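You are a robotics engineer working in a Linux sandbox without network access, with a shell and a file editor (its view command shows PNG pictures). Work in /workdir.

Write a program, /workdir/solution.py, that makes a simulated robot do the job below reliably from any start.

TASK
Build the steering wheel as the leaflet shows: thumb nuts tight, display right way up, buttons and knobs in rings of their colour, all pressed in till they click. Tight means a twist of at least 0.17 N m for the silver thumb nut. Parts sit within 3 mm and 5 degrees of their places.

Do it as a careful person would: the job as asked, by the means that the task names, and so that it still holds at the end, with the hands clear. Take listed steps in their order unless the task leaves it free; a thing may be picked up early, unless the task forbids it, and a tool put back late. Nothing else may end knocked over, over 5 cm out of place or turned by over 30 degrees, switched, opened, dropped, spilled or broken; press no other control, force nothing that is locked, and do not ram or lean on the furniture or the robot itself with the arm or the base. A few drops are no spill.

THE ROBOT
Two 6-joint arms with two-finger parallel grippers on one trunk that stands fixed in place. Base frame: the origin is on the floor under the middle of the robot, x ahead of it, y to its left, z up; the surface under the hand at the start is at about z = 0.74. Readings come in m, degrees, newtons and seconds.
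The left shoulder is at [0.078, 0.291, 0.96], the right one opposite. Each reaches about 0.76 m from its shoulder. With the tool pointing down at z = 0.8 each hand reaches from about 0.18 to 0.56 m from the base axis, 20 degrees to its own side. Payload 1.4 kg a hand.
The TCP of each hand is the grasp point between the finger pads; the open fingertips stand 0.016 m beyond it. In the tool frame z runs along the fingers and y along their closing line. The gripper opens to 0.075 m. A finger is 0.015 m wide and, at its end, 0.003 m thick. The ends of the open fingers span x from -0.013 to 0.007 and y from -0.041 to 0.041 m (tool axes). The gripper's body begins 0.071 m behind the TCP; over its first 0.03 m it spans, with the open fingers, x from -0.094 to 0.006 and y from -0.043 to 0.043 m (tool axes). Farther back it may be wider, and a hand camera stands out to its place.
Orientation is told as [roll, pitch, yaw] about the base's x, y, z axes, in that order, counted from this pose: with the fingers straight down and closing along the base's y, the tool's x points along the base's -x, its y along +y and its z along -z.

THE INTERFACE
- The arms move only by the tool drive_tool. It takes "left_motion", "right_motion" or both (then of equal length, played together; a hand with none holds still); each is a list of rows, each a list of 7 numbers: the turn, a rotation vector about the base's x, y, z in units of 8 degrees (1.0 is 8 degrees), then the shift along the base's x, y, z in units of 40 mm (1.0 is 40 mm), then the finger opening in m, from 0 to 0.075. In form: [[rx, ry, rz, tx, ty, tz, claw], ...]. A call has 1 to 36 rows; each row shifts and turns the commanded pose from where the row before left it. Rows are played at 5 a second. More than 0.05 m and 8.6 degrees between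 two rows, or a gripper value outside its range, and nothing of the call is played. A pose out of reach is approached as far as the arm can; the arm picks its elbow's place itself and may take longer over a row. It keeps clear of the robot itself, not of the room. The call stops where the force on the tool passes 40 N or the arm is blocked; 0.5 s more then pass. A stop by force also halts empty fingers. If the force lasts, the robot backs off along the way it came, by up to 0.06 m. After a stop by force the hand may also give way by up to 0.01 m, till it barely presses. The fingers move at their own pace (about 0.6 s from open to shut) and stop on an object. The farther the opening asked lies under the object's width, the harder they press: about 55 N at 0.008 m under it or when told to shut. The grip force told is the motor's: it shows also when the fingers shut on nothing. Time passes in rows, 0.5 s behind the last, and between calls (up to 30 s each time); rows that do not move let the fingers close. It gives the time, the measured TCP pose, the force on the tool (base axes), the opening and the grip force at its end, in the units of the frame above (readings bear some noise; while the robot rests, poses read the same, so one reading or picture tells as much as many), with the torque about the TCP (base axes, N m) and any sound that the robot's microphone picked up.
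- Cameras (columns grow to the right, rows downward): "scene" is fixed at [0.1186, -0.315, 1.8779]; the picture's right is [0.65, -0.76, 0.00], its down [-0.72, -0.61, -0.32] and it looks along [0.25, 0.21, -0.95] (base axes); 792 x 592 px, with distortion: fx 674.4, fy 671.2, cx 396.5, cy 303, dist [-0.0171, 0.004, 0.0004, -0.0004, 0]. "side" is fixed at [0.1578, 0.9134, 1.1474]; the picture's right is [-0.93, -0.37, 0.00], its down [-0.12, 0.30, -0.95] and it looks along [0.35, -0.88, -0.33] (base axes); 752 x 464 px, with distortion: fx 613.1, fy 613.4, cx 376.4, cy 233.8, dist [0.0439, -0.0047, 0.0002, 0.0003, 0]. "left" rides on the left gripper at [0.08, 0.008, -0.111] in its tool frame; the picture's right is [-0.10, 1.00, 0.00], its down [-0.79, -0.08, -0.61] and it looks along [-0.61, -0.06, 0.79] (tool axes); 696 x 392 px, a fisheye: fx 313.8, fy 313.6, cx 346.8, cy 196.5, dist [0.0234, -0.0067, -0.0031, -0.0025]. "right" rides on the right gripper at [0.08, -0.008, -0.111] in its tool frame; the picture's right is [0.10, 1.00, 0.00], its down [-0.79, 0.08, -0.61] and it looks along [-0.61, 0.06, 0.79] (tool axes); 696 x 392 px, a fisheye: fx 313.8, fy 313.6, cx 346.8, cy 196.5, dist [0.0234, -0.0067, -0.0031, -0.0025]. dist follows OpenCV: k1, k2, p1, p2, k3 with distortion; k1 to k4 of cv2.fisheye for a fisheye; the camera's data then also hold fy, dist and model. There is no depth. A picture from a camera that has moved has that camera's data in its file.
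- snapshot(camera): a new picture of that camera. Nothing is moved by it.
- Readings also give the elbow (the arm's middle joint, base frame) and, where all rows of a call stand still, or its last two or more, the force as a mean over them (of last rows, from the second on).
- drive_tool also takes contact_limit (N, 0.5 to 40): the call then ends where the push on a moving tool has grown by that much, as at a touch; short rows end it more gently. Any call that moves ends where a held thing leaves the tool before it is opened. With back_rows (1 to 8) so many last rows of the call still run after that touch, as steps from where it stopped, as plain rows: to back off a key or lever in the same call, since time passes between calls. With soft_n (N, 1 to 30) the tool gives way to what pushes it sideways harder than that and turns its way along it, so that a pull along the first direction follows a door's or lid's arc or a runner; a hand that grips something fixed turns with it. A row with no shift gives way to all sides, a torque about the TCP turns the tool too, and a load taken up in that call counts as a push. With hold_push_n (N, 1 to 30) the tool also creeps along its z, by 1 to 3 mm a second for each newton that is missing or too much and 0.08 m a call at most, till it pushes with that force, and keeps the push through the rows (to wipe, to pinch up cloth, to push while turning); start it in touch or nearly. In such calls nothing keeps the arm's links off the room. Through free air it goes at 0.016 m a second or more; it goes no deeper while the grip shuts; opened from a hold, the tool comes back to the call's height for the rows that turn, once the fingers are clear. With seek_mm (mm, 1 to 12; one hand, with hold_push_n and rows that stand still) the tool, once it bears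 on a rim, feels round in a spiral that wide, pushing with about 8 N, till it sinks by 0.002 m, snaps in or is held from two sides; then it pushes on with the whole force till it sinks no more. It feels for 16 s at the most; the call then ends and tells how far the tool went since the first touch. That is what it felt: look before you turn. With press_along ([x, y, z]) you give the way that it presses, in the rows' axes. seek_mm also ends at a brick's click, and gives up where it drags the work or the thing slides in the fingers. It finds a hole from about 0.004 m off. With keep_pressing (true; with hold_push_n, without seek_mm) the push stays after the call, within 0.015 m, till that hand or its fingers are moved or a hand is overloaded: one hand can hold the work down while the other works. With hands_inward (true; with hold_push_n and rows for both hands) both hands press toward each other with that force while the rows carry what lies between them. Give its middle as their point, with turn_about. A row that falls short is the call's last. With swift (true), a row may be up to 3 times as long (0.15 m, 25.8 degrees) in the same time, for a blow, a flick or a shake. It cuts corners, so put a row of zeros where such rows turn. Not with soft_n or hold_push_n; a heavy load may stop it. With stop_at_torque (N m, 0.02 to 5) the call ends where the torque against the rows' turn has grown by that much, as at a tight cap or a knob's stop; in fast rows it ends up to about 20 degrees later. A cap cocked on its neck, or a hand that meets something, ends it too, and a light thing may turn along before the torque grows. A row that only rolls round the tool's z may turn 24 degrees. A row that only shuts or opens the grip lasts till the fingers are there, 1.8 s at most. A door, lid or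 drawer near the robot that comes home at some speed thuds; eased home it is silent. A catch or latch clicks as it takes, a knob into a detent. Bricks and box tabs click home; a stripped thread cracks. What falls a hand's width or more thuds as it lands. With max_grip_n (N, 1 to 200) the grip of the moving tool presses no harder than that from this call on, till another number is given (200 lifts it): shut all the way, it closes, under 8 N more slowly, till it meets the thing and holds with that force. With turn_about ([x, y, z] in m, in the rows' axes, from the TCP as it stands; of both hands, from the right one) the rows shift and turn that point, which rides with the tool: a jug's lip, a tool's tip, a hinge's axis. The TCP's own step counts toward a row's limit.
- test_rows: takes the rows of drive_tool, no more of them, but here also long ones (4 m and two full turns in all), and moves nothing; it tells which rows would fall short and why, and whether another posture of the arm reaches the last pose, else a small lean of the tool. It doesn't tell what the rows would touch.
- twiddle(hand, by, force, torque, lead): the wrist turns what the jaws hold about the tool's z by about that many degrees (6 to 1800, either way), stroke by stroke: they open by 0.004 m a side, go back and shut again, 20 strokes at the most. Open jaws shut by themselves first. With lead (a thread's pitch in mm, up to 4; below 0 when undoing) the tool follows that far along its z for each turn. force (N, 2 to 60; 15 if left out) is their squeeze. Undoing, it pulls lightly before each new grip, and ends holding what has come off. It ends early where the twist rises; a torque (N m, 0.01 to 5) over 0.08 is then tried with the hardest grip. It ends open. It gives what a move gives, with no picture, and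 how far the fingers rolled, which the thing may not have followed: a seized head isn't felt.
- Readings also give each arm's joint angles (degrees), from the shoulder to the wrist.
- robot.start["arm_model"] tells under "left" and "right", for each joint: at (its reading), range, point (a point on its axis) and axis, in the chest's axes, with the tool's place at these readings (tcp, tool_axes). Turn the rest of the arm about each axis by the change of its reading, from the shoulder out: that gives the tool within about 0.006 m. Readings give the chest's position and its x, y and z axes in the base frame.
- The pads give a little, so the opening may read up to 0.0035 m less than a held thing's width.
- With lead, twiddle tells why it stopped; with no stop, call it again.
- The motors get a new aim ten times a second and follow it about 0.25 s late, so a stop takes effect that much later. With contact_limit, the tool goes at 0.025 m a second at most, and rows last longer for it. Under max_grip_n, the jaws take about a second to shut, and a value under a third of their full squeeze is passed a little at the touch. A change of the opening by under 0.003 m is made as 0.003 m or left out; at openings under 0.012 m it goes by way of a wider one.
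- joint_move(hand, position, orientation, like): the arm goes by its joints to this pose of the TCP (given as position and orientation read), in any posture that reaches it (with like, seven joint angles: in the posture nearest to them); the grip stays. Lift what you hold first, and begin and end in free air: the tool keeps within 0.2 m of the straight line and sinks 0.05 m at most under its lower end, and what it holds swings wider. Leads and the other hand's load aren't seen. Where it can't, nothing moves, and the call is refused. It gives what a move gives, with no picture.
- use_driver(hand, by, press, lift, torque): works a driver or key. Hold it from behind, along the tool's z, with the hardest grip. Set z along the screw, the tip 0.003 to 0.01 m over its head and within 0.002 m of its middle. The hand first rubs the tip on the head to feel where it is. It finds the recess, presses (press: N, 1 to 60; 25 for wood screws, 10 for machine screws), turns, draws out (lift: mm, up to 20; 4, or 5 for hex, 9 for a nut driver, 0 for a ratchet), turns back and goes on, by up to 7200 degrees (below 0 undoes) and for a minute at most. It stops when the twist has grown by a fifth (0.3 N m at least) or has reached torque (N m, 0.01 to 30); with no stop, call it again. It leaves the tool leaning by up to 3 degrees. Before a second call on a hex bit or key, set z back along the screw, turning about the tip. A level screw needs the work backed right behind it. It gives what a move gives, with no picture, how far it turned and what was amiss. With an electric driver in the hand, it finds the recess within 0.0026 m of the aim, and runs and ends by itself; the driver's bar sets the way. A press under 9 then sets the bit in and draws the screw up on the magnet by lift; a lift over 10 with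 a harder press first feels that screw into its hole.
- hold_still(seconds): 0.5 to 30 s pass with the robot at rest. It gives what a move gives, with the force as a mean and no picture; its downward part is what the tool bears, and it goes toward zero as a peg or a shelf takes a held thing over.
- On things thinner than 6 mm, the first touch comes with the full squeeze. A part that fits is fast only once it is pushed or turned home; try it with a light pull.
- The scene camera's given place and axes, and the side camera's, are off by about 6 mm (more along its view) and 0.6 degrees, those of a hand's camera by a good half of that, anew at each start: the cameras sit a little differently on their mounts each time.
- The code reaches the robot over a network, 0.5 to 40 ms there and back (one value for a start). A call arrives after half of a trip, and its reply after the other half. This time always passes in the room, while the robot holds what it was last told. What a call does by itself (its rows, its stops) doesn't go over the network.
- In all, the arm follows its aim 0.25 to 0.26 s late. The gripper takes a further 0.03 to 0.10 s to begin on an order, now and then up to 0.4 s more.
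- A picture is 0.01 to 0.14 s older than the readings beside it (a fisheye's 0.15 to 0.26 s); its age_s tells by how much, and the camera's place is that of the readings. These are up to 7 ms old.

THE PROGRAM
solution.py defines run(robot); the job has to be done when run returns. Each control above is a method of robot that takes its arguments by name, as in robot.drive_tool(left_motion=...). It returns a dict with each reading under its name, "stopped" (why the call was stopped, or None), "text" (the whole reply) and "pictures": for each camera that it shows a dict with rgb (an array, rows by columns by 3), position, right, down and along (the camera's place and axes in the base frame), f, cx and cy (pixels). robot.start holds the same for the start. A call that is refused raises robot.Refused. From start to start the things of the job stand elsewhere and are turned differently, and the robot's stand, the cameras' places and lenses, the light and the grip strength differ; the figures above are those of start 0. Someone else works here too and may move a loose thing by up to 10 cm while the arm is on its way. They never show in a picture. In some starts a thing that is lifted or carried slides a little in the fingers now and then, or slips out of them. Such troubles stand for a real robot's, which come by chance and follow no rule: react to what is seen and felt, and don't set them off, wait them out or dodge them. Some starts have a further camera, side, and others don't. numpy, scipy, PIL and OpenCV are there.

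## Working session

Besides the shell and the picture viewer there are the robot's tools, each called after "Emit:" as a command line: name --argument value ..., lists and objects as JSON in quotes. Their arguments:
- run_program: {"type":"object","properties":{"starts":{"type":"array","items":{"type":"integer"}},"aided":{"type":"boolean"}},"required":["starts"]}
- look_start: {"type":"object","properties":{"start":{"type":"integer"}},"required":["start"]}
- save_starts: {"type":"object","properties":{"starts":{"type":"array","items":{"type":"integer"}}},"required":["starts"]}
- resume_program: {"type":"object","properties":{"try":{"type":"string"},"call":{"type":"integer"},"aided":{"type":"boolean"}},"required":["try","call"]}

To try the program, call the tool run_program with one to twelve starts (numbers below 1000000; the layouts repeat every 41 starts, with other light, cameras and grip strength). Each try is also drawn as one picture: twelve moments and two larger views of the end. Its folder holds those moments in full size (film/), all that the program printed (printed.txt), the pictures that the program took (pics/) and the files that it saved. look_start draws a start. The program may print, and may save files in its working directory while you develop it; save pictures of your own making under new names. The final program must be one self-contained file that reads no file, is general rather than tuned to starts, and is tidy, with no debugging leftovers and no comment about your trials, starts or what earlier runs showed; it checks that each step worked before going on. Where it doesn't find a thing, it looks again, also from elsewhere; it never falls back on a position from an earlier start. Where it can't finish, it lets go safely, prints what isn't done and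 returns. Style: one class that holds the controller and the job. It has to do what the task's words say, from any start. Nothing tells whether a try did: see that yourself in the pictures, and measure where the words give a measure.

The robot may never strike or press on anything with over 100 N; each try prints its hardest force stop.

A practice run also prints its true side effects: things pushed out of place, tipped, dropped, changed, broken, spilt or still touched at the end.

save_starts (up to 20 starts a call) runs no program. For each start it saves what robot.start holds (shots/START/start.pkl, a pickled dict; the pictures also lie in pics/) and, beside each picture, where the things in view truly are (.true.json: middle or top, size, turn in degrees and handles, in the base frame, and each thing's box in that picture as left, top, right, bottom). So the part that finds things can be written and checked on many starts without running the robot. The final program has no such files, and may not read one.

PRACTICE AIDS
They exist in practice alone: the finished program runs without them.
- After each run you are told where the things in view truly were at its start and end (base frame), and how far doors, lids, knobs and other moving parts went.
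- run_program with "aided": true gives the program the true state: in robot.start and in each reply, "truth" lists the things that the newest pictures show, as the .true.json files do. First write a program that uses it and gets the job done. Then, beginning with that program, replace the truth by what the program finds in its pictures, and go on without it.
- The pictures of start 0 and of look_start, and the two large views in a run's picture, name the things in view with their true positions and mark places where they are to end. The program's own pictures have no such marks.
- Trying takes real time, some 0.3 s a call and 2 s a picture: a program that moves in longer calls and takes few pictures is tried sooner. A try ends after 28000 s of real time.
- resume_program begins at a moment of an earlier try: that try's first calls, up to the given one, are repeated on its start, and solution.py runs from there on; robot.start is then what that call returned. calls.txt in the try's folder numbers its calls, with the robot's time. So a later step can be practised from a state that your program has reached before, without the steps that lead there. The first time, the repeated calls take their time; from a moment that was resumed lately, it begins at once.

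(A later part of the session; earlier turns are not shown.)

```bash
cd /workdir; cat src/p4_arm.py src/p6_find.py; cat dev/hook.py
```

```text
# ---------------------------------------------------------------- the arms

TOOL_DOWN = np.diag([-1.0, 1.0, -1.0, 1.0])
UPPER_ARM, FOREARM, FOREARM_BEND = 0.264, math.hypot(0.245, 0.06), math.atan2(0.06, 0.245)
LINKS = ((shift(), "z"), (shift(0.02), "y"), (shift(z=UPPER_ARM), "y"), (shift(0.245, 0, 0.06), "y"), (shift(0.074), "z"), (shift(), "x"))
WRIST_TO_TOOL = pose((0.1663, 0, -0.044), [[0, 0, 1], [0, 1, 0], [-1, 0, 0]])
LOWEST_ANGLES = np.radians([-100, -80, -58, -84, -80, -114])
HIGHEST_ANGLES = np.radians([100, 110, 62, 84, 80, 114])
GIVE = 1 / np.array([290.0, 290.0, 190.0, 25.0, 25.0, 25.0])  # radians for each N m
PAD = np.array([0.0, 0.0, 9 * MM])
FINGER_TIPS = np.array([(x, y, z) for x, z in ((7, 15), (4.5, 16), (-6, 13.3), (-17.4, 0.3)) for y in (3, -3)]) * MM
WIDE_OPEN, SPARE = 0.075, 0.013


def side_of(hand):
    return 1.0 if hand == "left" else -1.0


def other(hand):
    return HANDS[hand == "left"]


def shoulder_of(hand):
    return np.array([0.06, 0.3 * side_of(hand), 0.96])


def tool_pose(position, yaw, pitch, roll=0.0):
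    """A tool that points down; with a positive pitch its fingers lean away from its camera, and roll tilts their closing line."""
    return pose(position) @ spin("z", yaw) @ spin("x", roll) @ spin("y", -pitch) @ TOOL_DOWN


def arm_pose(hand, angles, stand=0.0):
    """The tool's pose at these joint angles, and a point and the direction of each joint's axis; stand shifts the whole arm."""
    T, axes = pose(shoulder_of(hand) + stand), []
    for (link, axis), angle in zip(LINKS, np.degrees(angles).T):
        T = T @ link @ spin(axis, angle)
        axes.append((T[..., :3, 3], T[..., :3, "xyz".index(axis)]))
    return T @ WRIST_TO_TOOL, axes


def arm_angles(hand, poses, stand=0.0):
    """The joint angles for one tool pose or many; beyond its reach the arm is stretched."""
    wrist = poses @ inverse(WRIST_TO_TOOL)
    x, y, z = np.moveaxis(wrist[..., :3, 3] - shoulder_of(hand) - stand, -1, 0)
    swing = np.arctan2(y, x)
    cos, sin = np.cos(swing)[..., None], np.sin(swing)[..., None]
    out = cos * wrist[..., 0, :3] + sin * wrist[..., 1, :3]
    across = cos * wrist[..., 1, :3] - sin * wrist[..., 0, :3]
    up = wrist[..., 2, :3]
    lean, dip = np.arcsin(np.clip(across[..., 0], -1, 1)), np.arctan2(-up[..., 0], out[..., 0])
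    roll = np.arctan2(-across[..., 2], across[..., 1])
    far, high = np.hypot(x, y) - 0.02 - 0.074 * np.cos(dip), z + 0.074 * np.sin(dip)
    bend = np.arccos(np.clip((far ** 2 + high ** 2 - UPPER_ARM ** 2 - FOREARM ** 2) / (2 * UPPER_ARM * FOREARM), -1, 1))
    lift = np.arctan2(far, high) - np.arctan2(FOREARM * np.sin(bend), UPPER_ARM + FOREARM * np.cos(bend))
    elbow = bend + FOREARM_BEND - math.pi / 2
    return np.stack([swing, lift, elbow, dip - lift - elbow, lean, roll], -1)


def joint_effects(axes, point):
    """How each joint moves and turns a point that rides on the tool."""
    return np.array([np.r_[np.cross(axis, point - origin), axis] for origin, axis in axes]).T


def joint_room(angles):
    """Degrees to the nearest limit of a joint."""
    return np.degrees(np.minimum(angles - LOWEST_ANGLES, HIGHEST_ANGLES - angles).min(-1))


def told_tool(reply, hand):
    matrix = Rotation.from_euler("xyz", reply[hand + "_orientation"], degrees=True).as_matrix()
    return pose(reply[hand + "_position"], matrix) @ TOOL_DOWN


def finger_edges(opening):
    """The outlines of the fingers as their own camera sees them."""
    outline = np.array([(7, 22.1, -48), (7, 18, -38), (7, 11.2, -22), (7, 6.7, -10), (7, 4.65, 3), (7, 2.8, 13), (7, 1.2, 14.7),
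                        (4.5, 0, 15.5), (-5.8, 0, 13), (-17.4, 0.1, 0), (-36.1, 1.4, -20)]) * MM + (0, opening / 2, 0)
    return [{"kind": "mark", "points": points, "contrast": (-0.7, -0.7, 0), "spacing": 0.008}
            for points in (outline, outline[::-1] * (1, -1, 1))]


def gripper_solids(opening):
    finger = np.array([(7, 0, 16), (-4, 0, 16), (7, 2.5, 16), (-4, 2.5, 16), (7, 0, -62), (7, 28, -62), (-75, 0, -62), (-75, 26, -62)])
    finger = finger + (0, opening / 2 / MM, 0)
    return [solid(finger), solid(finger * (1, -1, 1)), prism(rectangle(-94, 12, -70, 70), -90, -56)]


def link_solids(axes):
    """The upper arm, the forearm and the wrist, from the joints' axes."""
    joints = [axes[index][0] / MM for index in (1, 2, 3, 4)]
    return [solid(np.concatenate([ball(50, 0)[::3] / MM + end for end in ends])) for ends in zip(joints, joints[1:])]


def gripper_points(opening):
    """Points on the fingers' tips, on the rest of the fingers, and on the gripper's body, its camera and the wrist."""
    half = opening / 2 / MM
    sections = ((15, 2, 3), (13, -6, 3), (7, -11, 4), (0, -17, 5), (-5, -22, 6), (-10, -26, 7), (-16, -32, 9), (-22, -38, 11),
                (-30, -48, 14), (-38, -58, 18), (-46, -73, 23), (-55, -90, 28))
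    fingers = np.array([(x, side * (half + y), z) for z, back, thick in sections for side in (1, -1)
                        for x, y in ((7, 0), (7, thick), ((7 + back) / 2, thick), (back, 0), (back, thick / 2))]) * MM
    body = [(x, y, z) for x in (-94, -40, 12) for y in (-45, -15, 15, 45) for z in (-62, -88)] + [(-94, 0, -105), (-115, 0, -165)]
    body += [(x, y, z) for x, y in circle(-44, 0, 32, 8) for z in (-115, -155, -200)]
    body += [(x, y, z) for x in (70, 103) for y in (-22, 0, 22) for z in (-104, -137)] + [(15, 0, -120), (45, 0, -120)]
    return fingers[fingers[:, 2] > 0], fingers[fingers[:, 2] <= 0], np.array(body) * MM


def opening_for(poses, widths, spare=SPARE):
    """How far to open for these holds; less at a slant, where the lower finger needs the room."""
    return np.minimum(widths + spare * (1 - 0.8 * abs(poses[..., 2, 1])), WIDE_OPEN)


def touching(leans):
    """These leans of the tool, shifted so that its shut fingers touch the origin from above."""
    tips = carry(leans, FINGER_TIPS)
    weights = np.exp(-tips[..., 2:] / MM)
    return pose(-(tips * weights).sum(1) / weights.sum(1)) @ leans


def box_around(points, yaw=0.0, faces=()):
    """The planes of an eight-sided column up to the top of these points, cut by further faces."""
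    angles = np.radians(yaw + 45 * np.arange(8))
    normals = np.array([*np.stack([np.cos(angles), np.sin(angles), np.zeros(8)], 1), UP, *faces])
    return {"planes": np.column_stack([normals, -(points @ normals.T).max(0)]), "middle": points.mean(0),
            "size": np.linalg.norm(points - points.mean(0), axis=1).max()}


def clearance(poses, points, boxes, enough=0.05):
    """For each of many poses, how far these points that ride on it stay off the boxes."""
    gaps = np.full(len(poses), enough)
    extent = np.linalg.norm(points, axis=1).max()
    for box in boxes:
        near = np.linalg.norm(poses[:, :3, 3] - box["middle"], axis=1) < box["size"] + extent + enough
        planes = (box["planes"] @ poses[near]).astype(np.float32)
        heights = planes[..., :3] @ points.T.astype(np.float32) + planes[..., 3:]
        gaps[near] = np.minimum(gaps[near], heights.max(1).min(1))
    return gaps


def gap_to_spikes(poses, opening, spikes):
    """For each of many tool poses, how far the fingers' roots, the gripper's body and its camera stay off these points."""
    points, roots = carry(inverse(poses), spikes)[:, :, None] / MM, opening / 2 / MM + 18
    low, high = np.array([[(-60, -roots, -62), (5, roots, -42)], [(-94, -45, -88), (12, 45, -62)], [(-74, -30, -200), (-14, 30, -88)],
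                          [(-14, -10, -128), (70, 10, -112)], [(70, -22, -137), (103, 22, -104)]]).swapaxes(0, 1)
    return np.maximum(low - points, points - high).max(3).min((1, 2)) * MM


def lowest(poses, points):
    return (poses[:, 2, :3] @ points.T).min(1) + poses[:, 2, 3]


MIDDLE_ANGLES = arm_angles("left", tool_pose(shoulder_of("left") + (0.33, 0, -0.13), 0, 0))
ROBOT_FRONT = 0.16
ROBOT_BOXES = [box_around(at_height(rectangle(-0.2, ROBOT_FRONT, -0.45, 0.45), 0.862)), box_around(at_height(circle(0, 0, 0.06), 1.6))]
ROBOT_BOXES += [box_around(at_height(circle(*shoulder_of(hand)[:2], 0.075), 1.03)) for hand in HANDS]


# ---------------------------------------------------------------- finding things by their colours
# A tint is the logarithm of brightness, of red over green and of green over blue, less those of the bench.

TINT_AXES = np.array([[1 / 3, 1, 0], [1 / 3, -1, 1], [1 / 3, 0, -1]], np.float32)
TINTS = {"bench": ((-0.1, 0, 0), (0.35, 0.04, 0.06)), "wood": ((-0.2, 0.17, 0.22), (0.3, 0.07, 0.1)),
         "white": ((0.12, -0.075, -0.17), (0.3, 0.05, 0.07)), "grey": ((-0.6, -0.14, -0.28), (0.3, 0.08, 0.12)),
         "black": ((-1.1, -0.07, -0.19), (0.3, 0.08, 0.12)), "screen": ((0, -0.2, -0.06), (0.35, 0.06, 0.09)),
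         "red": ((-0.75, 0.95, -0.08), (0.35, 0.25, 0.15)), "yellow": ((-0.5, 0.14, 0.88), (0.35, 0.1, 0.25)),
         "green": ((-0.68, -0.69, 0.33), (0.35, 0.25, 0.2)),
         "orange": ((-0.53, 0.51, 0.44), (0.35, 0.14, 0.18)), "blue": ((-0.57, -0.45, -0.73), (0.35, 0.16, 0.2)),
         "purple": ((-0.59, 0.38, -0.95), (0.35, 0.18, 0.28))}
IN_SOCKET, SOCKET_ODDS = -1, 1.25
GRID_STEP = 3 * MM
GRID = np.stack(np.meshgrid(np.arange(-0.05, 0.95, GRID_STEP), np.arange(-0.9, 0.7, GRID_STEP), [TABLE]), -1)[:, :, 0]


def seen_at(view, image, points):
    """What an image of the view holds at these points of the room."""
    return sample(image, to_pixels(view["picture"], carry(inverse(view["camera"]), points)))


def tints_of(view):
    tints = np.log(view["image"] + 0.03) @ TINT_AXES
    points = GRID[40:-60:4, 70:-60:4]
    samples = seen_at(view, tints, points).reshape(-1, 3)
    areas = seen_at(view, view["open"], points).ravel() / np.linalg.norm(points.reshape(-1, 3) - view["camera"][:3, 3], axis=1) ** 3
    bench = np.array([-0.55, 0.13, 0.3])
    for width in (2.0, 1.5, 1.0, 0.7, 0.5, 0.5):
        weights = areas * np.exp(-0.5 * (((samples - bench) / (width * np.array([0.3, 0.04, 0.06]))) ** 2).sum(1)) + 1e-30
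        bench = weights @ samples / weights.sum()
    return tints - bench.astype(np.float32)


def colours_of(view):
    """For each colour, an image of how surely each pixel shows it."""
    if "colours" not in view:
        tints = tints_of(view)
        likeness = {name: np.exp(-0.5 * (((tints - mean) / width) ** 2).sum(2)) for name, (mean, width) in TINTS.items()}
        total = sum(likeness.values()) + 0.01
        maps = {name: (view["open"] * image / total).astype(np.float32) for name, image in likeness.items()}
        maps["dark"] = np.clip(-2.5 * tints[..., 0] - 0.6, 0, 1) * (maps["grey"] + maps["black"] + maps["bench"] + maps["white"])
        maps["paper"] = maps["white"] + maps["grey"] / 2
        maps["rubber"] = maps["grey"] + maps["black"]
        golden = np.clip((cv2.GaussianBlur(tints[..., 1], (0, 0), 1.0) - 0.09) / 0.06, 0, 1) / 2
        maps["gold"], maps["yellow"] = maps["yellow"] * (0.5 + golden), maps["yellow"] * (1 - golden)
        view["colours"] = maps
    return view["colours"]


def paint_score(view, item, poses, floors, grounds):
    """How well a view shows a thing's colours at these poses, on floors of these heights and colours."""
    def project(points, frames=poses):
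        points = carry(frames, points)
        return to_pixels(view["picture"], carry(inverse(view["camera"]), points)), points[..., 2] > floors[:, None]

    colours, matching, seen, whole = colours_of(view), 0.0, 1e-6, 1e-6
    for points, colour, weight in item["paint"]:
        pixels, showing = project(points)
        weights = showing * weight / len(points)
        matching += (sample(colours[colour], pixels) * weights).sum(1)
        seen, whole = seen + (sample(view["open"], pixels) * weights).sum(1), whole + weights.sum(1)
    pixels, _ = project(item["halo"], facing(item, poses, view["camera"][:3, 3]))
    around, ground = sample(view["open"], pixels).sum(1) + 1e-6, sample(colours["bench"], pixels).sum(1)
    for colour in set(grounds) - {"bench"}:
        ground += sample(colours[colour], pixels).sum(1) * (grounds == colour)
    spill = sample(colours[item["paint"][0][1]], pixels).sum(1) / around
    in_sight = np.minimum(np.minimum(seen / whole, around / pixels.shape[1]) / 0.55, 1.0)
    return (matching / seen - spill) * np.minimum(0.5 + ground / around, 1.0) * in_sight ** 0.7


def bench_top(view):
    """The cells of the grid that lie well within the bench's outline in a view of all of it."""
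    bench = cv2.morphologyEx((seen_at(view, colours_of(view)["bench"], GRID) > 0.5).astype(np.uint8), cv2.MORPH_OPEN, np.ones((5, 5)))
    top = cv2.fillConvexPoly(np.zeros_like(bench), cv2.convexHull(np.argwhere(bench)[:, ::-1].astype(np.int32)), 1) if bench.any() else bench
    return cv2.erode(top, np.ones((9, 9)))


def blobs(view, item, size, near, screens):
    """The places a little over the bench behind which a patch of the thing's colour and size shows."""
    points, cells = GRID + 0.012 * UP, size / GRID_STEP
    flat = seen_at(view, colours_of(view)[item["paint"][0][1]], points)
    flat = cv2.morphologyEx(flat, cv2.MORPH_TOPHAT, np.ones((int(1.8 * cells) | 1,) * 2))
    strength = cv2.GaussianBlur(flat, (0, 0), 0.35 * cells) - cv2.GaussianBlur(flat, (0, 0), 0.9 * cells)
    peaks = (strength >= cv2.dilate(strength, np.ones((int(cells) | 1,) * 2))) & (strength > 0.04)
    if near is not None:
        peaks &= np.linalg.norm(points[..., :2] - near[0][:2], axis=2) < near[1] + size
    if view["name"] == "scene":
        strength *= np.maximum(bench_top(view), 0.0 if "seat" in item else 0.4)
    places = points[peaks & (strength > 0)][np.argsort(-strength[peaks & (strength > 0)])]
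    for planes in screens:
        places = places[~hidden(view["camera"][:3, 3], places, planes, 0.0)]
    return places[:12]


def top_under(point, tops):
    """The height and the colour of what lies under a point."""
    found = [(T[2, 3] + height * MM, colour) for T, (outline, height, colour) in tops
             if cv2.pointPolygonTest(outline.astype(np.float32), tuple(carry(inverse(T), point)[:2] / MM), False) >= 0]
    return max(found, default=(TABLE, "bench"))


def first_guesses(view, item, places, tops):
    """A thing in all its rests and turns on the lines of sight to these places: pose, floor, its colour, and rest."""
    eye, guesses = view["camera"][:3, 3], []
    for place, (rest, resting) in itertools.product(places, enumerate(item["rests"])):
        centre = carry(resting, middle_of(item))
        yaws = (0,) if is_round(item) and abs(resting[2, 2]) > 0.99 else ANY_TURN
        for floor in {TABLE, *(T[2, 3] + top[1] * MM for T, top in tops)}:
            point = eye + (place - eye) * (floor + centre[2] - eye[2]) / (place[2] - eye[2])
            height, ground = top_under(point, tops)
            if height == floor and ground not in item.get("unseen_on", ()):
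                guesses += [(shift(*point[:2], floor) @ spin("z", yaw) @ shift(*-centre[:2]) @ resting,
                             floor, item.get("ground", ground), rest) for yaw in yaws]
    return guesses


def sightings(view, item, tops=(), sockets=(), near=None, screens=()):
    """The likeliest poses of a thing in a view, best first: it rests on the bench or on a top, or stands in a socket."""
    middle, size = middle_of(item), np.linalg.norm(item["halo"] - item["halo"].mean(0), axis=1).mean()
    guesses = first_guesses(view, item, blobs(view, item, size, near, screens), tops)
    guesses += [(T, T[2, 3], top_under(T[:3, 3], tops)[1], IN_SOCKET) for T in sockets]
    if not guesses:
        return []
    poses, floors, grounds, rests = (np.array(column) for column in zip(*guesses))
    axes = np.concatenate([np.zeros((1, 3)), np.eye(3), -np.eye(3)])
    rounds = [(np.array(list(itertools.product(np.linspace(-0.7, 0.7, 5 if size > 0.06 else 0), np.linspace(-0.7, 0.7, 5), [0]))
                        + [(0, 0, 0)]), 0.1)]
    rounds += [(axes * stride, min(0.04 / stride, 0.7)) for stride in np.geomspace(0.25, 0.02, 16)]
    for (moves, alike), keep in zip(rounds, np.geomspace(240, 30, len(rounds)).astype(int)):
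        tried = np.repeat(poses[:, None], len(moves), axis=1)
        pivots, free = poses[:, :3, :3] @ middle, (rests != IN_SOCKET) | (moves.max() < 0.06)
        across = unit((poses[:, :3, 1] - poses[:, :3, 2] / 100) * (1, 1, 0))
        for index, (x, y, yaw) in enumerate(moves):
            twist = turn(UP * yaw)
            tried[free, index, :3, :3] = twist @ poses[free, :3, :3]
            tried[free, index, :3, 3] += (pivots - pivots @ twist.T + size * (x * np.cross(across, UP) + y * across))[free]
        scores = paint_score(view, item, tried.reshape(-1, 4, 4), floors.repeat(len(moves)), grounds.repeat(len(moves)))
        scores = scores.reshape(len(poses), -1) * np.array(item["odds"] + [SOCKET_ODDS])[rests, None]
        order = np.argsort(-scores.max(1))[:2 * keep]
        poses, scores = tried[order, scores.argmax(1)[order]], scores.max(1)[order]
        floors, grounds, rests = floors[order], grounds[order], rests[order]
        centres = poses[:, :3, :3] @ middle + poses[:, :3, 3]
        same = (np.linalg.norm(centres[:, None] - centres, axis=2) < size / 3) & (rests[:, None] == rests)
        same &= np.einsum("aij,bij->ab", poses[:, :3, :3], poses[:, :3, :3]) > 1 + 2 * math.cos(alike)
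        order = np.flatnonzero(~np.tril(same, -1).any(1))[:keep]
        poses, scores, floors, grounds, rests = poses[order], scores[order], floors[order], grounds[order], rests[order]
    return [{"pose": T, "paint": score, "rest": rest} for T, score, rest in zip(poses, scores, rests) if score > 0.25]
# ---- practice hooks
import pickle, time as _time, traceback
np.set_printoptions(precision=1, suppress=True, linewidth=220)
U6 = np.array([1e3, 1e3, 1e3, 57.3, 57.3, 57.3])
_W = WheelBuilder
_state = dict(calls=0, truth=None, time=0.0, fails={})
_log = open('log.txt', 'w')
STATE, MAXFAIL, STOP_AFTER, PICS = None, 4, None, True
def say(*a): print(f"[{_state['calls']}]", *a, file=_log, flush=True)
NAMES = {'paddle bar': ('shift paddle bar', (0, -.4, 2)), 'spacer': ('wheel spacer', (0, -8, 7)), 'wheel plate': ('steering wheel plate', (0, 11, 2)), 'clamp plate': ('clamp plate', (0, -8, 4)), 'display': ('dash display', (0, 0, 4))}
for _c in BUTTONS: NAMES[_c + ' button'] = (_c + ' push button', (0, 0, .5))
for _c in KNOBS: NAMES[_c + ' knob'] = (_c + ' rotary knob', (0, 0, 3))
for _i in range(3): NAMES[f'thumb nut {_i + 1}'] = ('silver thumb nut', (0, 0, 6.3))
def show(T): return np.r_[T[:3, 3] * 1e3, heading(T[:3, 0]), math.degrees(math.acos(min(T[2, 2], 1)))]
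def showtool(T): return np.r_[T[:3, 3] * 1e3, wrap(heading(T[:3, 1]) - 90), math.degrees(math.atan2(-T[2, 0], -T[2, 2])), math.degrees(math.asin(T[2, 1]))]
def true_of(b, name, T=None):
    if name not in NAMES or not _state['truth'] or name not in b.value: return ''
    T = b.where(name) if T is None else T
    n, c = NAMES[name]; P = carry(T, np.array(c) * MM); L = [t for t in _state['truth'] if t['name'] == n]
    if not L: return ''
    t = min(L, key=lambda t: np.linalg.norm(P - t['centre']))
    return f"| true {(np.array(t['centre']) * 1e3).round().astype(int)} y{t['yaw']:.0f} t{t['tilt']} bel-true {(P - t['centre']) * 1e3} y{heading(T[:3, 0]):.0f} t{show(T)[4]:.0f}"
def _short(s):
    for a, c in (('the force on the tool changed by as much as was asked', 'TOUCH'), ("; the commanded pose now lies on the row's line, as far along as the tool got", ''), ('; the commanded pose is now the measured one', ''), ('stopped in ', ''), (' (right hand)', ''), (' (left hand)', '')): s = s.replace(a, c)
    return s
class _Spy:
    def __init__(s, robot): s._r = robot; s.start = robot.start; s.Refused = robot.Refused; _state['truth'] = robot.start.get('truth')
    def __getattr__(s, name):
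        f = getattr(s._r, name)
        def call(**kw):
            try: r = f(**kw)
            finally: _state['calls'] += 1
            if r.get('truth'): _state['truth'] = r['truth']
            _state['time'] = r.get('time', _state['time'])
            extra = {k.replace('the left tool ', '').replace('the right tool ', '')[:24]: v for k, v in r.items() if 'joints allow' not in k and k not in ('taken', 'stops so far', 'text', 'pictures', 'truth', 'stopped', 'time', 'chest position', 'chest axes') and not k.startswith(('left_', 'right_', 'left joints', 'right joints', 'taken', 'stopped in'))}
            if name == 'drive_tool':
                h = 'left' if 'left_motion' in kw else 'right'; o = {k: v for k, v in kw.items() if 'motion' not in k and k != 'press_along'}
                say(f"    d {h[0]} n{len(kw[h + '_motion'])} t{r['time']:.0f}", showtool(_state['b'].truly(h, r)).round().astype(int), 'e%.0f' % r.get(h + '_joint angles', [0] * 4)[3], o or '', 'F', np.array(r.get(h + '_mean force', r[h + '_contact_force'])), 'tz', r[h + '_torque'][2], 'w%.1f g%.0f' % (r[h + '_grip_width'] * 1e3, r[h + '_gripper_force']), 'HEARD ' + str(extra.pop('heard')) if 'heard' in extra else '', _short(r.get('stopped') or ''), extra or '')
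            elif 'heard' in r: say('    HEARD in', name, r['heard'])
            return r
        return call
_init = _W.__init__
def _init2(self, robot): _state['b'] = self; _init(self, _Spy(robot))
_W.truly = lambda b, h, r: b.true_arm(h, arm_angles(h, told_tool(r, h)))[0]
_W.__init__ = _init2
_KEYS = ('value', 'carrier', 'slot', 'angles', 'opening', 'told_mount', 'known', 'seated', 'blocks', 'false_places')
_snap = _W.snap
def _snap2(self, camera):
    v = _snap(self, camera); v['n'] = _state['calls']
    if PICS:
        v['draw'] = cv2.resize((255 * (v['picture']['rgb'] / 255.) ** .75).astype(np.uint8), None, fx=2, fy=2, interpolation=cv2.INTER_CUBIC)
        cv2.imwrite(f"o{v['n']:04d}.jpg", v['draw'][:, :, ::-1], [cv2.IMWRITE_JPEG_QUALITY, 80])
        pickle.dump(dict(picture={k: x for k, x in v['picture'].items() if k != 'rgb'}, name=camera, belief={k: getattr(self, k) for k in _KEYS}, spread=self.spread.astype(np.float32),
                     reading={k: x for k, x in self.reading.items() if k not in ('pictures', 'text', 'truth')}, truth=_state['truth']), open(f"s{v['n']:04d}.pkl", 'wb'))
    return v
_W.snap = _snap2
def _dots(b, view, name, shape, T, good):
    if not PICS: return
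    view['camera'] = b.where(view['name'] + ' camera')
    t = edge_table(view, shape or b.things[name]['shape'], T, b.screens(view, name), 3)
    if t is not None:
        ok = (t['weights'] * np.exp(-.5 * (t['offsets'] / .8) ** 2)).sum(1) > .2
        for p, o in zip(t['pixels'], ok): cv2.circle(view['draw'], tuple(np.round(((p + .5) * 2 - .5) * 8).astype(int)), 7, ((0, 255, 0) if good else (255, 255, 0)) if o else (255, 0, 255), -1, cv2.LINE_AA, 3)
        cv2.imwrite(f"o{view['n']:04d}.jpg", view['draw'][:, :, ::-1], [cv2.IMWRITE_JPEG_QUALITY, 80])
_observe = _W.observe
def _observe2(self, view, name, *a, **k):
    box, used = [], []; m, ac = self.measure, self.accept
    self.measure = lambda *a, **k: box.append(m(*a, **k)) or box[-1]
    self.accept = lambda f: (used.append(f), ac(f))
    try: good = _observe(self, view, name, *a, **k)
    finally: del self.measure, self.accept
    f = used[-1] if used else box[0]
    _dots(self, view, name, k.get('shape'), self.where(name), good)
    held = self.held and self.held['part']['name'] == name
    say(f"   see {view['name'][0]} {name} {'ok' if good else 'NO'}{' WIDE' if f is not box[0] else ''}", '/'.join('%.2f' % x['merit'] for x in box), f"n{f['count']}", f['step'] * U6, 'sd', np.sqrt(np.diag(f['doubt'])) * U6, true_of(self, name))
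    return good
_W.observe = _observe2
_note = _W.note
def _note2(self, view, s):
    _note(self, view, s); n = s['item']['name']; _dots(self, view, n, None, self.where(n), True)
    say(f"   spot {view['name'][0]} {n} {s['score']:.2f} p{s['paint']:.2f} e{s['share']:.2f} r{s['rest']}", show(self.where(n)).round().astype(int), true_of(self, n))
_W.note = _note2
def _trace(fn, text=None, after=None):
    f = getattr(_W, fn)
    def g(self, *a, **k):
        if text: say(' ', fn, text(self, *a, **k))
        try: r = f(self, *a, **k)
        except Trouble as e:
            if not hasattr(e, 'said'): e.said = 1; say('TROUBLE in', fn, e)
            raise
        if after: say(' ', fn, '->', after(self, r, *a, **k))
        return r
    setattr(_W, fn, g)
_trace('plan', after=lambda b, w, p, *a, **k: w and f"{w['hand']} cost {w['cost']:.2f} tool {showtool(b.resting(p) @ w['poses']).round().astype(int)} rel pitch {math.degrees(math.acos(-w['poses'][2, 2])):.0f} w{w['widths'] * 1e3:.1f} " + ('seat' if w['straight'] else 'relay' if 'lying' in w else 'ROUGH %.0f %.0f' % tuple(np.degrees(np.arcsin(w['poses'][[0, 2], 1])))))
_trace('plan_load', after=lambda b, w, a: f"sq{b.held.get('square')} w{b.held['width'] * 1e3:.1f} " + ('seat' if w is None else f"place {show(w).round().astype(int)} tool {showtool(b.load_at(w)).round().astype(int)}"))
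_trace('plan_drag', after=lambda b, r, p: f"{r[0]} tool {showtool(r[1]).round().astype(int)} move {r[2] * 1e3} from {show(b.resting(p)).round().astype(int)} to {show(r[3]).round().astype(int)}")
_trace('search', lambda b, items: [i['name'] for i in items][:4], lambda b, r, items: ['missing'] + [i['name'] for i in items if i['name'] not in b.known])
_trace('height_over_seat', after=lambda b, r: '%.1f' % (r * 1e3))
_trace('look_at_work', after=lambda b, r, h: (step_between(b.seat_of(b.held['part']), b.where(b.held['part']['name']))[:3] * 1e3, 'tilt %.1f' % show(b.where(b.held['part']['name']))[4]))
_trace('seen_at_seat', after=lambda b, r, h, p: (None if r is None else r * U6, true_of(b, p['name'], b.seat_of(p))))
_trace('plan_strokes', after=lambda b, r, p: (r[0], 'pitch %.0f' % showtool(r[1])[4], round(r[2]), round(r[3])))
for _fn in ('pick', 'locate', 'confirm', 'advance', 'approach', 'inspect', 'insert', 'seat', 'tighten', 'travel', 'drive'): _trace(_fn)
for _fn in ('recover', 'lay_down', 'release', 'press_home', 'drag', 'distrust', 'press', 'set_down', 'check_over'):
    if hasattr(_W, _fn): _trace(_fn, lambda *a, **k: '')
_work = _W.work_on
def _work2(self, part, aside=False):
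    n = part['name']
    if n in self.done: return True
    if STOP_AFTER and STOP_AFTER in self.done: raise Trouble('enough')
    if _state['fails'].get(n, 0) >= MAXFAIL:
        if part['kind'] == 'plate': raise Trouble('gave up on ' + n)
        say('GIVE UP', n); print('GIVE UP', n); self.done.append(n); return True
    d = {k: v for k, v in self.__dict__.items() if k not in ('robot', 'parts', 'fixtures', 'things') and not callable(v)}
    d['reading'] = {k: v for k, v in self.reading.items() if k not in ('pictures', 'truth')}; d['calls'] = _state['calls']
    if not self.held: pickle.dump(d, open(f"c{_state['calls']:04d}.pkl", 'wb'))
    say('====', n, 'aside' * aside, 't%.0f' % _state['time'])
    ok = _work(self, part, aside)
    if not ok: _state['fails'][n] = _state['fails'].get(n, 0) + 1
    return ok
_W.work_on = _work2
_over = _W.check_over
def _over2(self):
    gone = [n for n in self.done if _state['fails'].get(n, 0) >= MAXFAIL]; self.done = [n for n in self.done if n not in gone]; _over(self); self.done += gone
_W.check_over = _over2
_hemmed = _W.is_hemmed_in
_W.is_hemmed_in = lambda self, part: not self.seated and _hemmed(self, part)
def restore(robot):
    import base64, zlib
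    d = pickle.loads(zlib.decompress(base64.b64decode(STATE))); _state['calls'] = d.pop('calls')
    b = WheelBuilder.__new__(WheelBuilder); b.__dict__.update(d); b.robot = _Spy(robot); _state['b'] = b
    if isinstance(b.seated, list): b.seated = {n: .0065 for n in b.seated}; b.efforts = b.presses; b.overturned = set()
    for h in HANDS:
        if h + ' stand' not in b.value:
            b.believe(h + ' stand', np.zeros(6), STAND); b.value[h + ' stand'] = np.r_[-b.stand(h), 0, 0, 0]
    b.fixtures, b.parts = make_fixtures(), make_parts(); b.things = {i['name']: i for i in b.fixtures + b.parts}; b.survey = lambda: None
    return b
def run(robot):
    try: (restore(robot) if STATE else WheelBuilder(robot)).run()
    except Exception: say(traceback.format_exc()); raise
    say('END t%.0f' % _state['time'])
```

```bash
cd /workdir; for s in 42 5 14 10; do echo "--- $s"; grep "====\|TROUBLE\|GIVE" runs/027_start$s/log.txt | awk '{printf "%s; ", substr($0,1,70)}' | sed 's/==== //g; s/TROUBLE in /!/g' | cut -c1-2600; echo; done; cat dev/K
```

```text
--- 42
[50] left grip aside t96; [76] paddle bar  t142; [107] spacer  t192; [138] wheel plate  t248; [169] clamp plate  t293; [199] thumb nut 1  t339; [211] !pick the fingers did not shut on the thumb nut 1; [212] thumb nut 2  t364; [288] thumb nut 3  t541; [363] thumb nut 1  t718; [436] white button  t894; [468] blue button  t942; [498] yellow button  t992; [519] yellow button  t1039; [529] !pick the fingers met something beside the yellow butt; [530] orange button  t1066; [550] orange button  t1105; [614] red button  t1231; [645] green button  t1277; [680] yellow button  t1340; [702] yellow button  t1395; [752] purple knob  t1472; [784] gold knob  t1520; [832] display  t1592; [864] left grip  t1637; [886] left grip  t1674;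 [900] !pick the fingers did not shut on the left grip; [901] right grip  t1698; [954] !insert the right grip does not go in; [962] left grip  t1805; [975] !pick the fingers did not shut on the left grip; [976] right grip  t1828; [1012] left grip  t1878; [1025] !pick the fingers did not shut on the left grip; [1026] GIVE UP left grip; 

--- 5
[3] left grip aside t7; [26] !approach the left grip does not show under the fingers; [27] left grip aside t70; [39] !pick the fingers did not shut on the left grip; [40] left grip aside t92; [53] !pick the fingers did not shut on the left grip; [54] GIVE UP left grip; [54] right grip aside t116; [93] paddle bar  t192; [127] spacer  t254; [161] wheel plate  t311; [197] clamp plate  t370; [210] !drive the clamp plate slipped out of the fingers; [211] clamp plate  t401; [243] thumb nut 1  t452; [323] thumb nut 2  t669; [410] thumb nut 3  t906; [487] white button  t1091; [508] white button  t1127; [561] !insert the white button does not go in; [562] !plan_load the white button is held askew; [569] blue button  t1281; [590] blue button  t1319; [636] yellow button  t1391; [673] orange button  t1444; [687] !drive the orange button slipped out of the fingers; [688] red button  t1476; [733] green button  t1548; [755] green button  t1595; [785] white button  t1648; [832] orange button  t1734; [849] !pick the fingers did not shut on the orange button; [850] orange button  t1770; [861] !approach the orange button does not show under the fi; [862] GIVE UP orange button; [862] purple knob  t1791; [895] gold knob  t1840; [928] display  t1890; [953] display  t1931; [973] display  t1970; [988] !drive the display slipped out of the fingers; [989] display  t1995; [1012] display  t2035; [1026] !drive the display slipped out of the fingers; [1027] display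  t2058; [1088] right grip  t2162; 

--- 14
[36] white button aside t83; [61] !inspect the white button is not where it was; [62] left grip aside t133; [83] !pick the fingers did not shut on the left grip; [84] paddle bar  t166; [118] spacer  t219; [130] !inspect the spacer is not where it was; [131] spacer  t239; [174] wheel plate  t320; [193] wheel plate  t362; [224] clamp plate  t409; [253] thumb nut 1  t458; [330] !tighten the thumb nut 1 is not tight; [331] thumb nut 2  t641; [407] !tighten the thumb nut 2 is not tight; [408] thumb nut 3  t825; [483] thumb nut 1  t1003; [504] thumb nut 2  t1034; [530] white button  t1073; [551] !pick the fingers did not shut on the white button; [552] blue button  t1116; [554] !travel the arm was stopped on its way; [555] yellow button  t1134; [583] yellow button  t1210; [596] !pick the fingers met something beside the yellow butt; [597] orange button  t1241; [645] red button  t1318; [653] !inspect the red button is not where it was; [654] green button  t1338; [666] !pick the fingers did not shut on the green button; [667] white button  t1369; [680] !approach the white button does not show under the fin; [681] blue button  t1399; [684] !travel the arm was stopped on its way; [685] yellow button  t1417; [706] yellow button  t1473; [757] red button  t1550; [778] !approach the red button does not show under the finge; [779] green button  t1594; [798] !plan_load the green button is held askew; [799] !plan_load the green button is held askew; [806] GIVE UP white button; [806] blue button  t1676; [834] blue button  t1752; [844] !pick the fingers met something beside the blue button; [845] red button  t1779; [870] !approach the red button does not show under the finge; [871] green button  t1847; [900] green button  t1905; [935] GIVE UP blue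 button; [935] GIVE UP red button; [935] purple knob  t1959; [978] gold knob  t2038; [1013] display  t2091; [1037] display  t2131; [1058] display  t2167; [1096] left grip  t2224; [1109] !inspect the left grip is not where it was; [1110] right grip  t2250; [1126] !pick the fingers did not shut on the right grip; [1127] left grip  t2282; [1141] !inspect the left grip is not where it was; [1142] right grip  t2307; [1158] !pick the fingers did not shut on the right grip; [1159] GIVE UP left grip; [1159] right grip  t2340; [1173] !approach the right grip does not show under the fing; [1174] GIVE UP right grip; 

--- 10
[3] right grip aside t7; [39] paddle bar  t88; [75] spacer  t147; [96] !approach the spacer does not show under the fingers; [97] spacer  t189; [130] wheel plate  t245; [163] clamp plate  t300; [194] thumb nut 1  t349; [278] !tighten the thumb nut 1 is not tight; [279] thumb nut 2  t610; [364] !tighten the thumb nut 2 is not tight; [365] thumb nut 3  t874; [453] thumb nut 1  t1117; [469] !tighten the thumb nut 1 is not tight; [470] thumb nut 2  t1144; [492] thumb nut 1  t1192; [512] white button  t1228; [546] blue button  t1287; [584] yellow button  t1354; [606] yellow button  t1402; [630] yellow button  t1458; [653] yellow button  t1500; [676] yellow button  t1542; [698] yellow button  t1583; [721] yellow button  t1625; [744] yellow button  t1667; [767] yellow button  t1709; [789] yellow button  t1748; [812] yellow button  t1787; [835] yellow button  t1827; [857] yellow button  t1866; [880] yellow button  t1907; [902] yellow button  t1946; [924] yellow button  t1984; [946] yellow button  t2024; [969] yellow button  t2065; [991] yellow button  t2103; [1013] orange button  t2142; [1050] red button  t2194; [1097] green button  t2270; [1134] purple knob  t2330; [1170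] gold knob  t2381; [1208] display  t2439; [1284] left grip  t2576; [1308] left grip  t2619; [1343] right grip  t2674; [1412] yellow button  t2774; [1422] !pick the fingers met something beside the yellow but; [1423] yellow button  t2793; [1445] yellow button  t2835; [1467] yellow button  t2875; [1489] yellow button  t2917; [1511] yellow button  t2959; [1533] yellow button  t3000; [1555] yellow button  t3044; [1577] yellow button  t3086; [1599] yellow button  t3126; [1621] yellow button  t3168; [1643] yellow button  t3209; [1665] yellow button  t3252; [1687] yellow button  t3296; [1710] yellow button  t3338; [1732] yellow button  t3380; [1742] !pick the fingers met something beside the yellow but; [1743] yellow button  t3405; 

#!/bin/bash
# K run start from to [width]: the key lines of a log
/workdir/dev/L $1 $2 $3 $4 400 | grep -v " see . wheel plate ok\| see . jig ok" | grep -v " d [lr] n[0-9]* t[0-9]* \[[^]]*\] e[0-9]* \({'contact_limit': 15} \)\?F \[[^]]*\] tz [-0-9.]* w[0-9.]* g[0-9]* *$" | sed "s/sd \[[^]]*\]//; s/ n[0-9]* \[[^]]*\]//; s/{'hold_push_n': \([0-9.]*\)}/P\1/; s/tz [-0-9.]* //; s/ t[0-9]* \[/ [/" | cut -c1-${5:-150}
```

```bash
cd /workdir; dev/L 027 42 864 901 200 | cut -c1-190
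```

```text
[864] see r wheel plate ok 1.01 n220 [-0.2 0.7 1.3 0. -0. 0.] sd [2.6 2.6 2.8 0.4 0.6 0.4] | true [462 -454 800] y-135 t0 bel-true [0.9 -2.2 0.3] y-135 t0
[864] seen_at_seat -> (([-1.1, 0.1, -1.7, 0.4, -1.5, -0.6]), '| true [498 -490 806] y-135 t0 bel-true [0.8 -2.4 0.2] y-135 t0')
[864] ==== left grip t1637
[864] plan -> right cost 0.04 tool [398 -648 767 -40 8 0] rel pitch 8 w28.0 seat
[865] d r n23 t1642 [366 -650 864 -2 10 1] e63 F [-0.3 -0.2 0.9] tz -0.04 w75.0 g0 
[866] see r tray ok 0.89 n65 [0.5 -2.5 -1.9 -0.3 -0.1 -0.1] sd [3.6 3.5 2.5 0.5 0.5 0.5] 
[866] spot r left grip 0.81 p0.90 e0.91 r0 [403 -643 748 -43 0] 
[867] d r n16 t1647 [400 -609 858 -89 9 0] e65 F [0.6 -0.6 -0.8] tz 0.02 w75.0 g0 
[868] see r tray ok 0.82/0.82 n206 [0.3 1.6 1.6 -0.3 0.1 -0.5] sd [3.7 3.3 2.6 0.5 0.5 0.5] 
[868] see r left grip ok 0.82/0.82 n136 [1.8 1.6 -0.6 0. 0.1 0.6] sd [0.7 0.9 0.9 0.2 0.3 0.4] 
[868] plan -> right cost 0.04 tool [404 -641 767 -42 8 0] rel pitch 8 w28.0 seat
[869] d r n10 t1650 [404 -643 815 -43 8 0] e54 F [0.4 -1.4 0.2] tz -0.03 w41.0 g0 
[871] see r left grip ok 0.84/0.84 n167 [-0.8 -2.3 -1.5 -0.1 0.1 -0.] sd [3.2 3.2 3.2 0.5 0.5 0.5] 
[872] d r n8 t1654 [404 -642 790 -42 8 0] e56 {'contact_limit': 15} F [-1.4 1.5 0.9] tz -0.05 w41.0 g0 
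[873] see r left grip ok 0.82/0.82 n190 [-0.6 -0. -0.5 0.1 0.1 -0.] sd [1.7 1.7 1.9 0.4 0.4 0.3] 
[874] d r n6 t1656 [404 -641 778 -42 8 0] e57 {'contact_limit': 15} F [-0.5 1.5 1.3] tz 0.0 w41.0 g0 
[875] d r n6 t1658 [403 -642 767 -42 8 0] e58 {'contact_limit': 15} F [-0.9 1.1 1.1] tz 0.0 w41.0 g0 
[876] d r n1 t1659 [404 -641 767 -42 8 0] e58 F [-1.1 0.7 1.9] tz 0.05 w33.3 g59 
[877] d r n6 t1660 [404 -641 795 -42 8 0] e55 F [0.7 0.1 -2.] tz -0.02 w33.3 g59 
[878] see r left grip ok WIDE 0.79/0.93 n214 [-2. -3.2 0.5 -22.8 20.4 0.1] sd [3.4 3.4 3.4 12.4 12.4 12.4] 
[878] plan_load -> sqFalse w33.3 place [382 -684 748 -60 0] tool [376 -685 766 -60 8 31]
[878] lay_down 
[879] d r n9 t1664 [374 -685 800 -59 8 30] e54 F [-0.9 2.3 -0.2] tz 0.04 w33.3 g59 
[881] see r left grip ok 0.96 n213 [-0.3 -0.1 0.2 -0.4 0.8 0.1] sd [0.8 0.4 0.8 0.8 1.2 0.3] 
[882] d r n7 t1667 [376 -686 781 -59 9 31] e56 {'contact_limit': 15} F [0.5 -0.7 -0.6] tz 0.03 w33.3 g59 
[883] d r n8 t1669 [377 -684 767 -60 8 32] e56 {'hold_push_n': 3} F [-0.9 1.3 1.6] tz -0.03 w33.3 g59 
[884] d r n6 t1671 [377 -684 767 -60 8 32] e56 {'hold_push_n': 3} F [-1.2 0. 4.] tz -0.07 w33.3 g59 
[884] release 
[885] d r n1 t1672 [378 -684 770 -60 8 33] e56 F [-0.6 0.2 2.8] tz 0.01 w44.2 g0 
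[886] d r n6 t1674 [378 -684 802 -60 8 33] e54 F [0.1 0.4 -1.8] tz 0.01 w44.4 g0 
[886] ==== left grip t1674
[886] plan -> right cost 0.05 tool [381 -682 767 -60 12 0] rel pitch 12 w28.0 seat
[887] d r n12 t1677 [350 -684 859 -6 11 0] e55 F [2. -3.6 -0.3] tz 0.01 w75.0 g0 
[889] see r tray ok 0.96 n110 [1.9 0.3 -0. -0.1 -0.1 0.2] sd [3.6 3.6 2.7 0.6 0.5 0.5] 
[889] spot r left grip 0.80 p0.85 e0.94 r2 [395 -677 754 120 90] 
[890] d r n16 t1683 [401 -640 860 -92 10 0] e54 F [-1.4 1. -0.2] tz 0.05 w75.0 g0 
[892] see r tray ok 0.80/0.81 n187 [-0.2 0.6 0.6 -0.2 0.2 -0.2] sd [3.6 3.3 2.6 0.5 0.5 0.5] 
[892] see r left grip ok 0.94 n183 [0.6 0.8 -0.9 0.2 -0.1 0.2] sd [0.8 0.8 1. 0.2 0.3 0.4] 
[892] plan -> right cost 3.20 tool [401 -671 762 -36 16 0] rel pitch 96 w29.0 ROUGH 24 66
[893] d r n12 t1689 [400 -670 811 -37 16 -1] e63 F [-0.3 -0.1 0.6] tz -0.04 w42.0 g0 
[894] see r left grip ok 0.87 n276 [-1.4 -1.3 1.6 -0.4 0.7 -0.1] sd [3.3 3.3 3.4 0.5 0.5 0.5] 
[895] d r n7 t1691 [400 -671 786 -36 16 0] e64 {'contact_limit': 15} F [-0.1 2.2 0.9] tz 0.0 w42.0 g0 
[896] see r left grip ok 0.91 n286 [-1.8 0.7 0.1 0.1 0.4 -0.] sd [1.5 1.5 1.8 0.4 0.4 0.3] 
[897] d r n6 t1693 [401 -671 773 -36 16 0] e65 {'contact_limit': 15} F [-1.7 2. 0.1] tz -0.04 w42.0 g0 
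[898] d r n6 t1694 [401 -671 763 -36 16 0] e66 {'contact_limit': 15} F [-2.3 2.4 -0.3] tz -0.02 w42.0 g0 
[899] d r n1 t1695 [401 -671 763 -36 16 0] e66 F [-1. 1.4 0.4] tz -0.01 w19.4 g60 
[900] d r n1 t1696 [401 -671 763 -36 16 0] e66 F [-0.2 0.6 0.3] tz -0.05 w42.3 g0 
[900] TROUBLE in pick the fingers did not shut on the left grip
[900] recover 
[901] d r n6 t1698 [402 -671 796 -36 16 0] e63 F [-0.4 -0.2 -1.1] tz -0.06 w42.3 g0 
[901] ==== right grip t1698
[901] plan -> right cost 0.16 tool [380 -805 767 -48 32 0] rel pitch 32 w28.0 seat
```

```bash
cd /workdir; dev/K 027 5 3 54 170 | grep -v "spot s\|fingers ok"; echo; dev/K 027 14 62 84 170 | grep -v "spot s\|fingers ok"; dev/K 027 14 1096 1174 170 | grep -v "spot s\|fingers ok"
```

```text
[3] search -> ['missing']
[3] ==== left grip aside t7
[3] plan -> right cost 1.68 tool [607 -89 767 21 32 0] rel pitch 32 w28.0 relay
[17] spot r left grip 0.75 p0.86 e0.87 r0 [615 -83 748 21 0] 
[20] see r left grip ok 0.88  
[20] plan -> right cost 1.64 tool [600 -90 767 21 32 0] rel pitch 32 w28.0 relay
[23] see r left grip NO 0.07/0.12  
[26] see r left grip NO 0.07/0.16  
[26] TROUBLE in approach the left grip does not show under the fingers
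[26] recover 
[27] ==== left grip aside t70
[27] plan -> right cost 2.44 tool [600 -90 767 21 32 0] rel pitch 32 w28.0 relay
[29] spot r left grip 0.78 p0.85 e0.91 r2 [594 -149 754 -152 90] 
[31] see r left grip ok 0.93  
[31] plan -> right cost 3.32 tool [586 -143 762 0 30 0] rel pitch 76 w32.3 ROUGH -28 62
[33] see r left grip ok 0.92  
[35] see r left grip ok 0.94  
[39] TROUBLE in pick the fingers did not shut on the left grip
[39] recover 
[40] ==== left grip aside t92
[40] plan -> right cost 3.33 tool [587 -144 762 54 30 0] rel pitch 102 w31.0 ROUGH 26 64
[43] spot r left grip 0.81 p0.91 e0.89 r2 [591 -153 754 -179 90] 
[45] see r left grip ok 0.89  
[45] plan -> right cost 3.37 tool [586 -145 762 36 30 0] rel pitch 107 w38.4 ROUGH 35 55
[47] see r left grip ok 0.94  
[49] see r left grip ok 0.92  
[53] TROUBLE in pick the fingers did not shut on the left grip
[53] recover 
[54] GIVE UP left grip
[54] ==== right grip aside t116
[54] plan -> left cost 2.37 tool [586 48 765 -108 16 16] rel pitch 22 w30.8 ROUGH -7 16

[62] ==== left grip aside t133
[62] plan -> None
[68] spot l left grip 0.66 p0.73 e0.90 r1 [725 326 748 143 42] 
[73] plan -> left cost 4.00 tool [722 342 763 0 44 -36] rel pitch 68 w23.2 ROUGH 30 -0
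[76] see l left grip ok 0.70/0.70  
[79] see l left grip ok 0.64/0.64  
[83] TROUBLE in pick the fingers did not shut on the left grip
[83] recover 
[84] ==== paddle bar t166
[84] plan -> left cost 0.31 tool [409 352 774 -33 12 0] rel pitch 12 w20.0 seat
[1096] seen_at_seat -> (([-0.8, 0.1, 0.6, -0.5, -0.4, 0.3]), '| true [549 -94 806] y-89 t0 bel-true [2. -1.9 0.5] y-90 t0')
[1096] ==== left grip t2224
[1096] plan -> left cost 2.76 tool [719 333 761 -18 44 -4] rel pitch 64 w34.0 ROUGH 16 36
[1109] TROUBLE in inspect the left grip is not where it was
[1109] recover 
[1110] ==== right grip t2250
[1110] plan -> left cost 0.85 tool [329 545 767 -1 8 0] rel pitch 8 w28.0 relay
[1116] spot l right grip 0.55 p0.73 e0.74 r1 [293 549 748 0 42] 
[1118] plan -> left cost 2.33 tool [293 541 763 0 0 12] rel pitch 30 w29.4 ROUGH -0 -30
[1120] see l right grip ok 0.67/0.70  
[1122] see l right grip ok 0.55/0.56  
[1126] TROUBLE in pick the fingers did not shut on the right grip
[1126] recover 
[1127] ==== left grip t2282
[1127] search ['left grip']
[1129] search -> ['missing']
[1129] plan -> left cost 5.87 tool [797 188 766 -54 49 40] rel pitch 101 w33.5 ROUGH 36 53
[1141] TROUBLE in inspect the left grip is not where it was
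[1141] recover 
[1142] ==== right grip t2307
[1142] plan -> left cost 2.48 tool [289 549 763 -18 16 8] rel pitch 42 w35.0 ROUGH 17 -32
[1146] spot l right grip 0.69 p0.78 e0.89 r0 [247 555 748 -1 0] 
[1148] spot l right grip 0.46 p0.77 e0.54 r2 [264 552 754 0 90] 
[1150] plan -> left cost 3.21 tool [265 540 763 24 0 0] rel pitch 90 w30.7 ROUGH -24 -66
[1152] see l right grip ok WIDE 0.04/0.64  
[1154] see l right grip ok 0.51/0.53  
[1158] TROUBLE in pick the fingers did not shut on the right grip
[1158] recover 
[1159] GIVE UP left grip
[1159] ==== right grip t2340
[1159] plan -> left cost 3.26 tool [267 551 763 -24 0 0] rel pitch 90 w30.3 ROUGH 23 -67
[1163] spot l right grip 0.62 p0.80 e0.75 r1 [230 543 748 179 42] 
[1167] plan -> left cost 2.35 tool [230 551 763 0 0 -12] rel pitch 30 w29.5 ROUGH 1 30
[1169] see l right grip ok WIDE 0.05/0.46  
[1171] see l right grip NO 0.08/0.29  
[1173] see l right grip NO 0.08/0.25  
[1173] TROUBLE in approach the right grip does not show under the fingers
[1173] recover 
[1174] GIVE UP right grip
[1174] check_over 
```

```bash
cd /workdir; for c in "5 38" "5 52" "14 82" "14 1125" "14 1157"; do set -- $c; dev/L 027 $1 $2 $2 200 | grep " d " | cut -c1-140; done; ls runs/027_start14/o11{1,2,3,4,5,6}*.jpg | xargs -n1 basename | tr '\n' ' '; dev/M 027 14 1116 1118 1122 1129 1146 1154 cols=3 w=600
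```

```text
[38] d r n1 t89 [587 -144 762 0 30 0] e61 F [-2.1 -0.6 1.8] tz -0.01 w19.1 g60 
[52] d r n1 t113 [588 -146 763 36 30 0] e60 F [-0.1 -0.7 3.1] tz 0.08 w19.4 g60 
[82] d l n1 t163 [720 343 767 2 45 -36] e54 F [-3.8 -1. 1.2] tz -0.01 w0.0 g40 
[1125] d l n1 t2280 [291 549 763 0 0 12] e123 F [-0.7 -1.2 1.7] tz 0.01 w0.0 g44 
[1157] d l n1 t2337 [268 546 763 23 0 0] e116 F [-0.1 0.4 0.6] tz -0.03 w0.0 g44 
o1112.jpg o1114.jpg o1116.jpg o1118.jpg o1120.jpg o1122.jpg o1129.jpg o1132.jpg o1135.jpg o1138.jpg o1141.jpg o1144.jpg o1146.jpg o1148.jpg o1150.jpg o1152.jpg o1154.jpg o1161.jpg o1163.jpg o1165.jpg o1167.jpg o1169.jpg 
```

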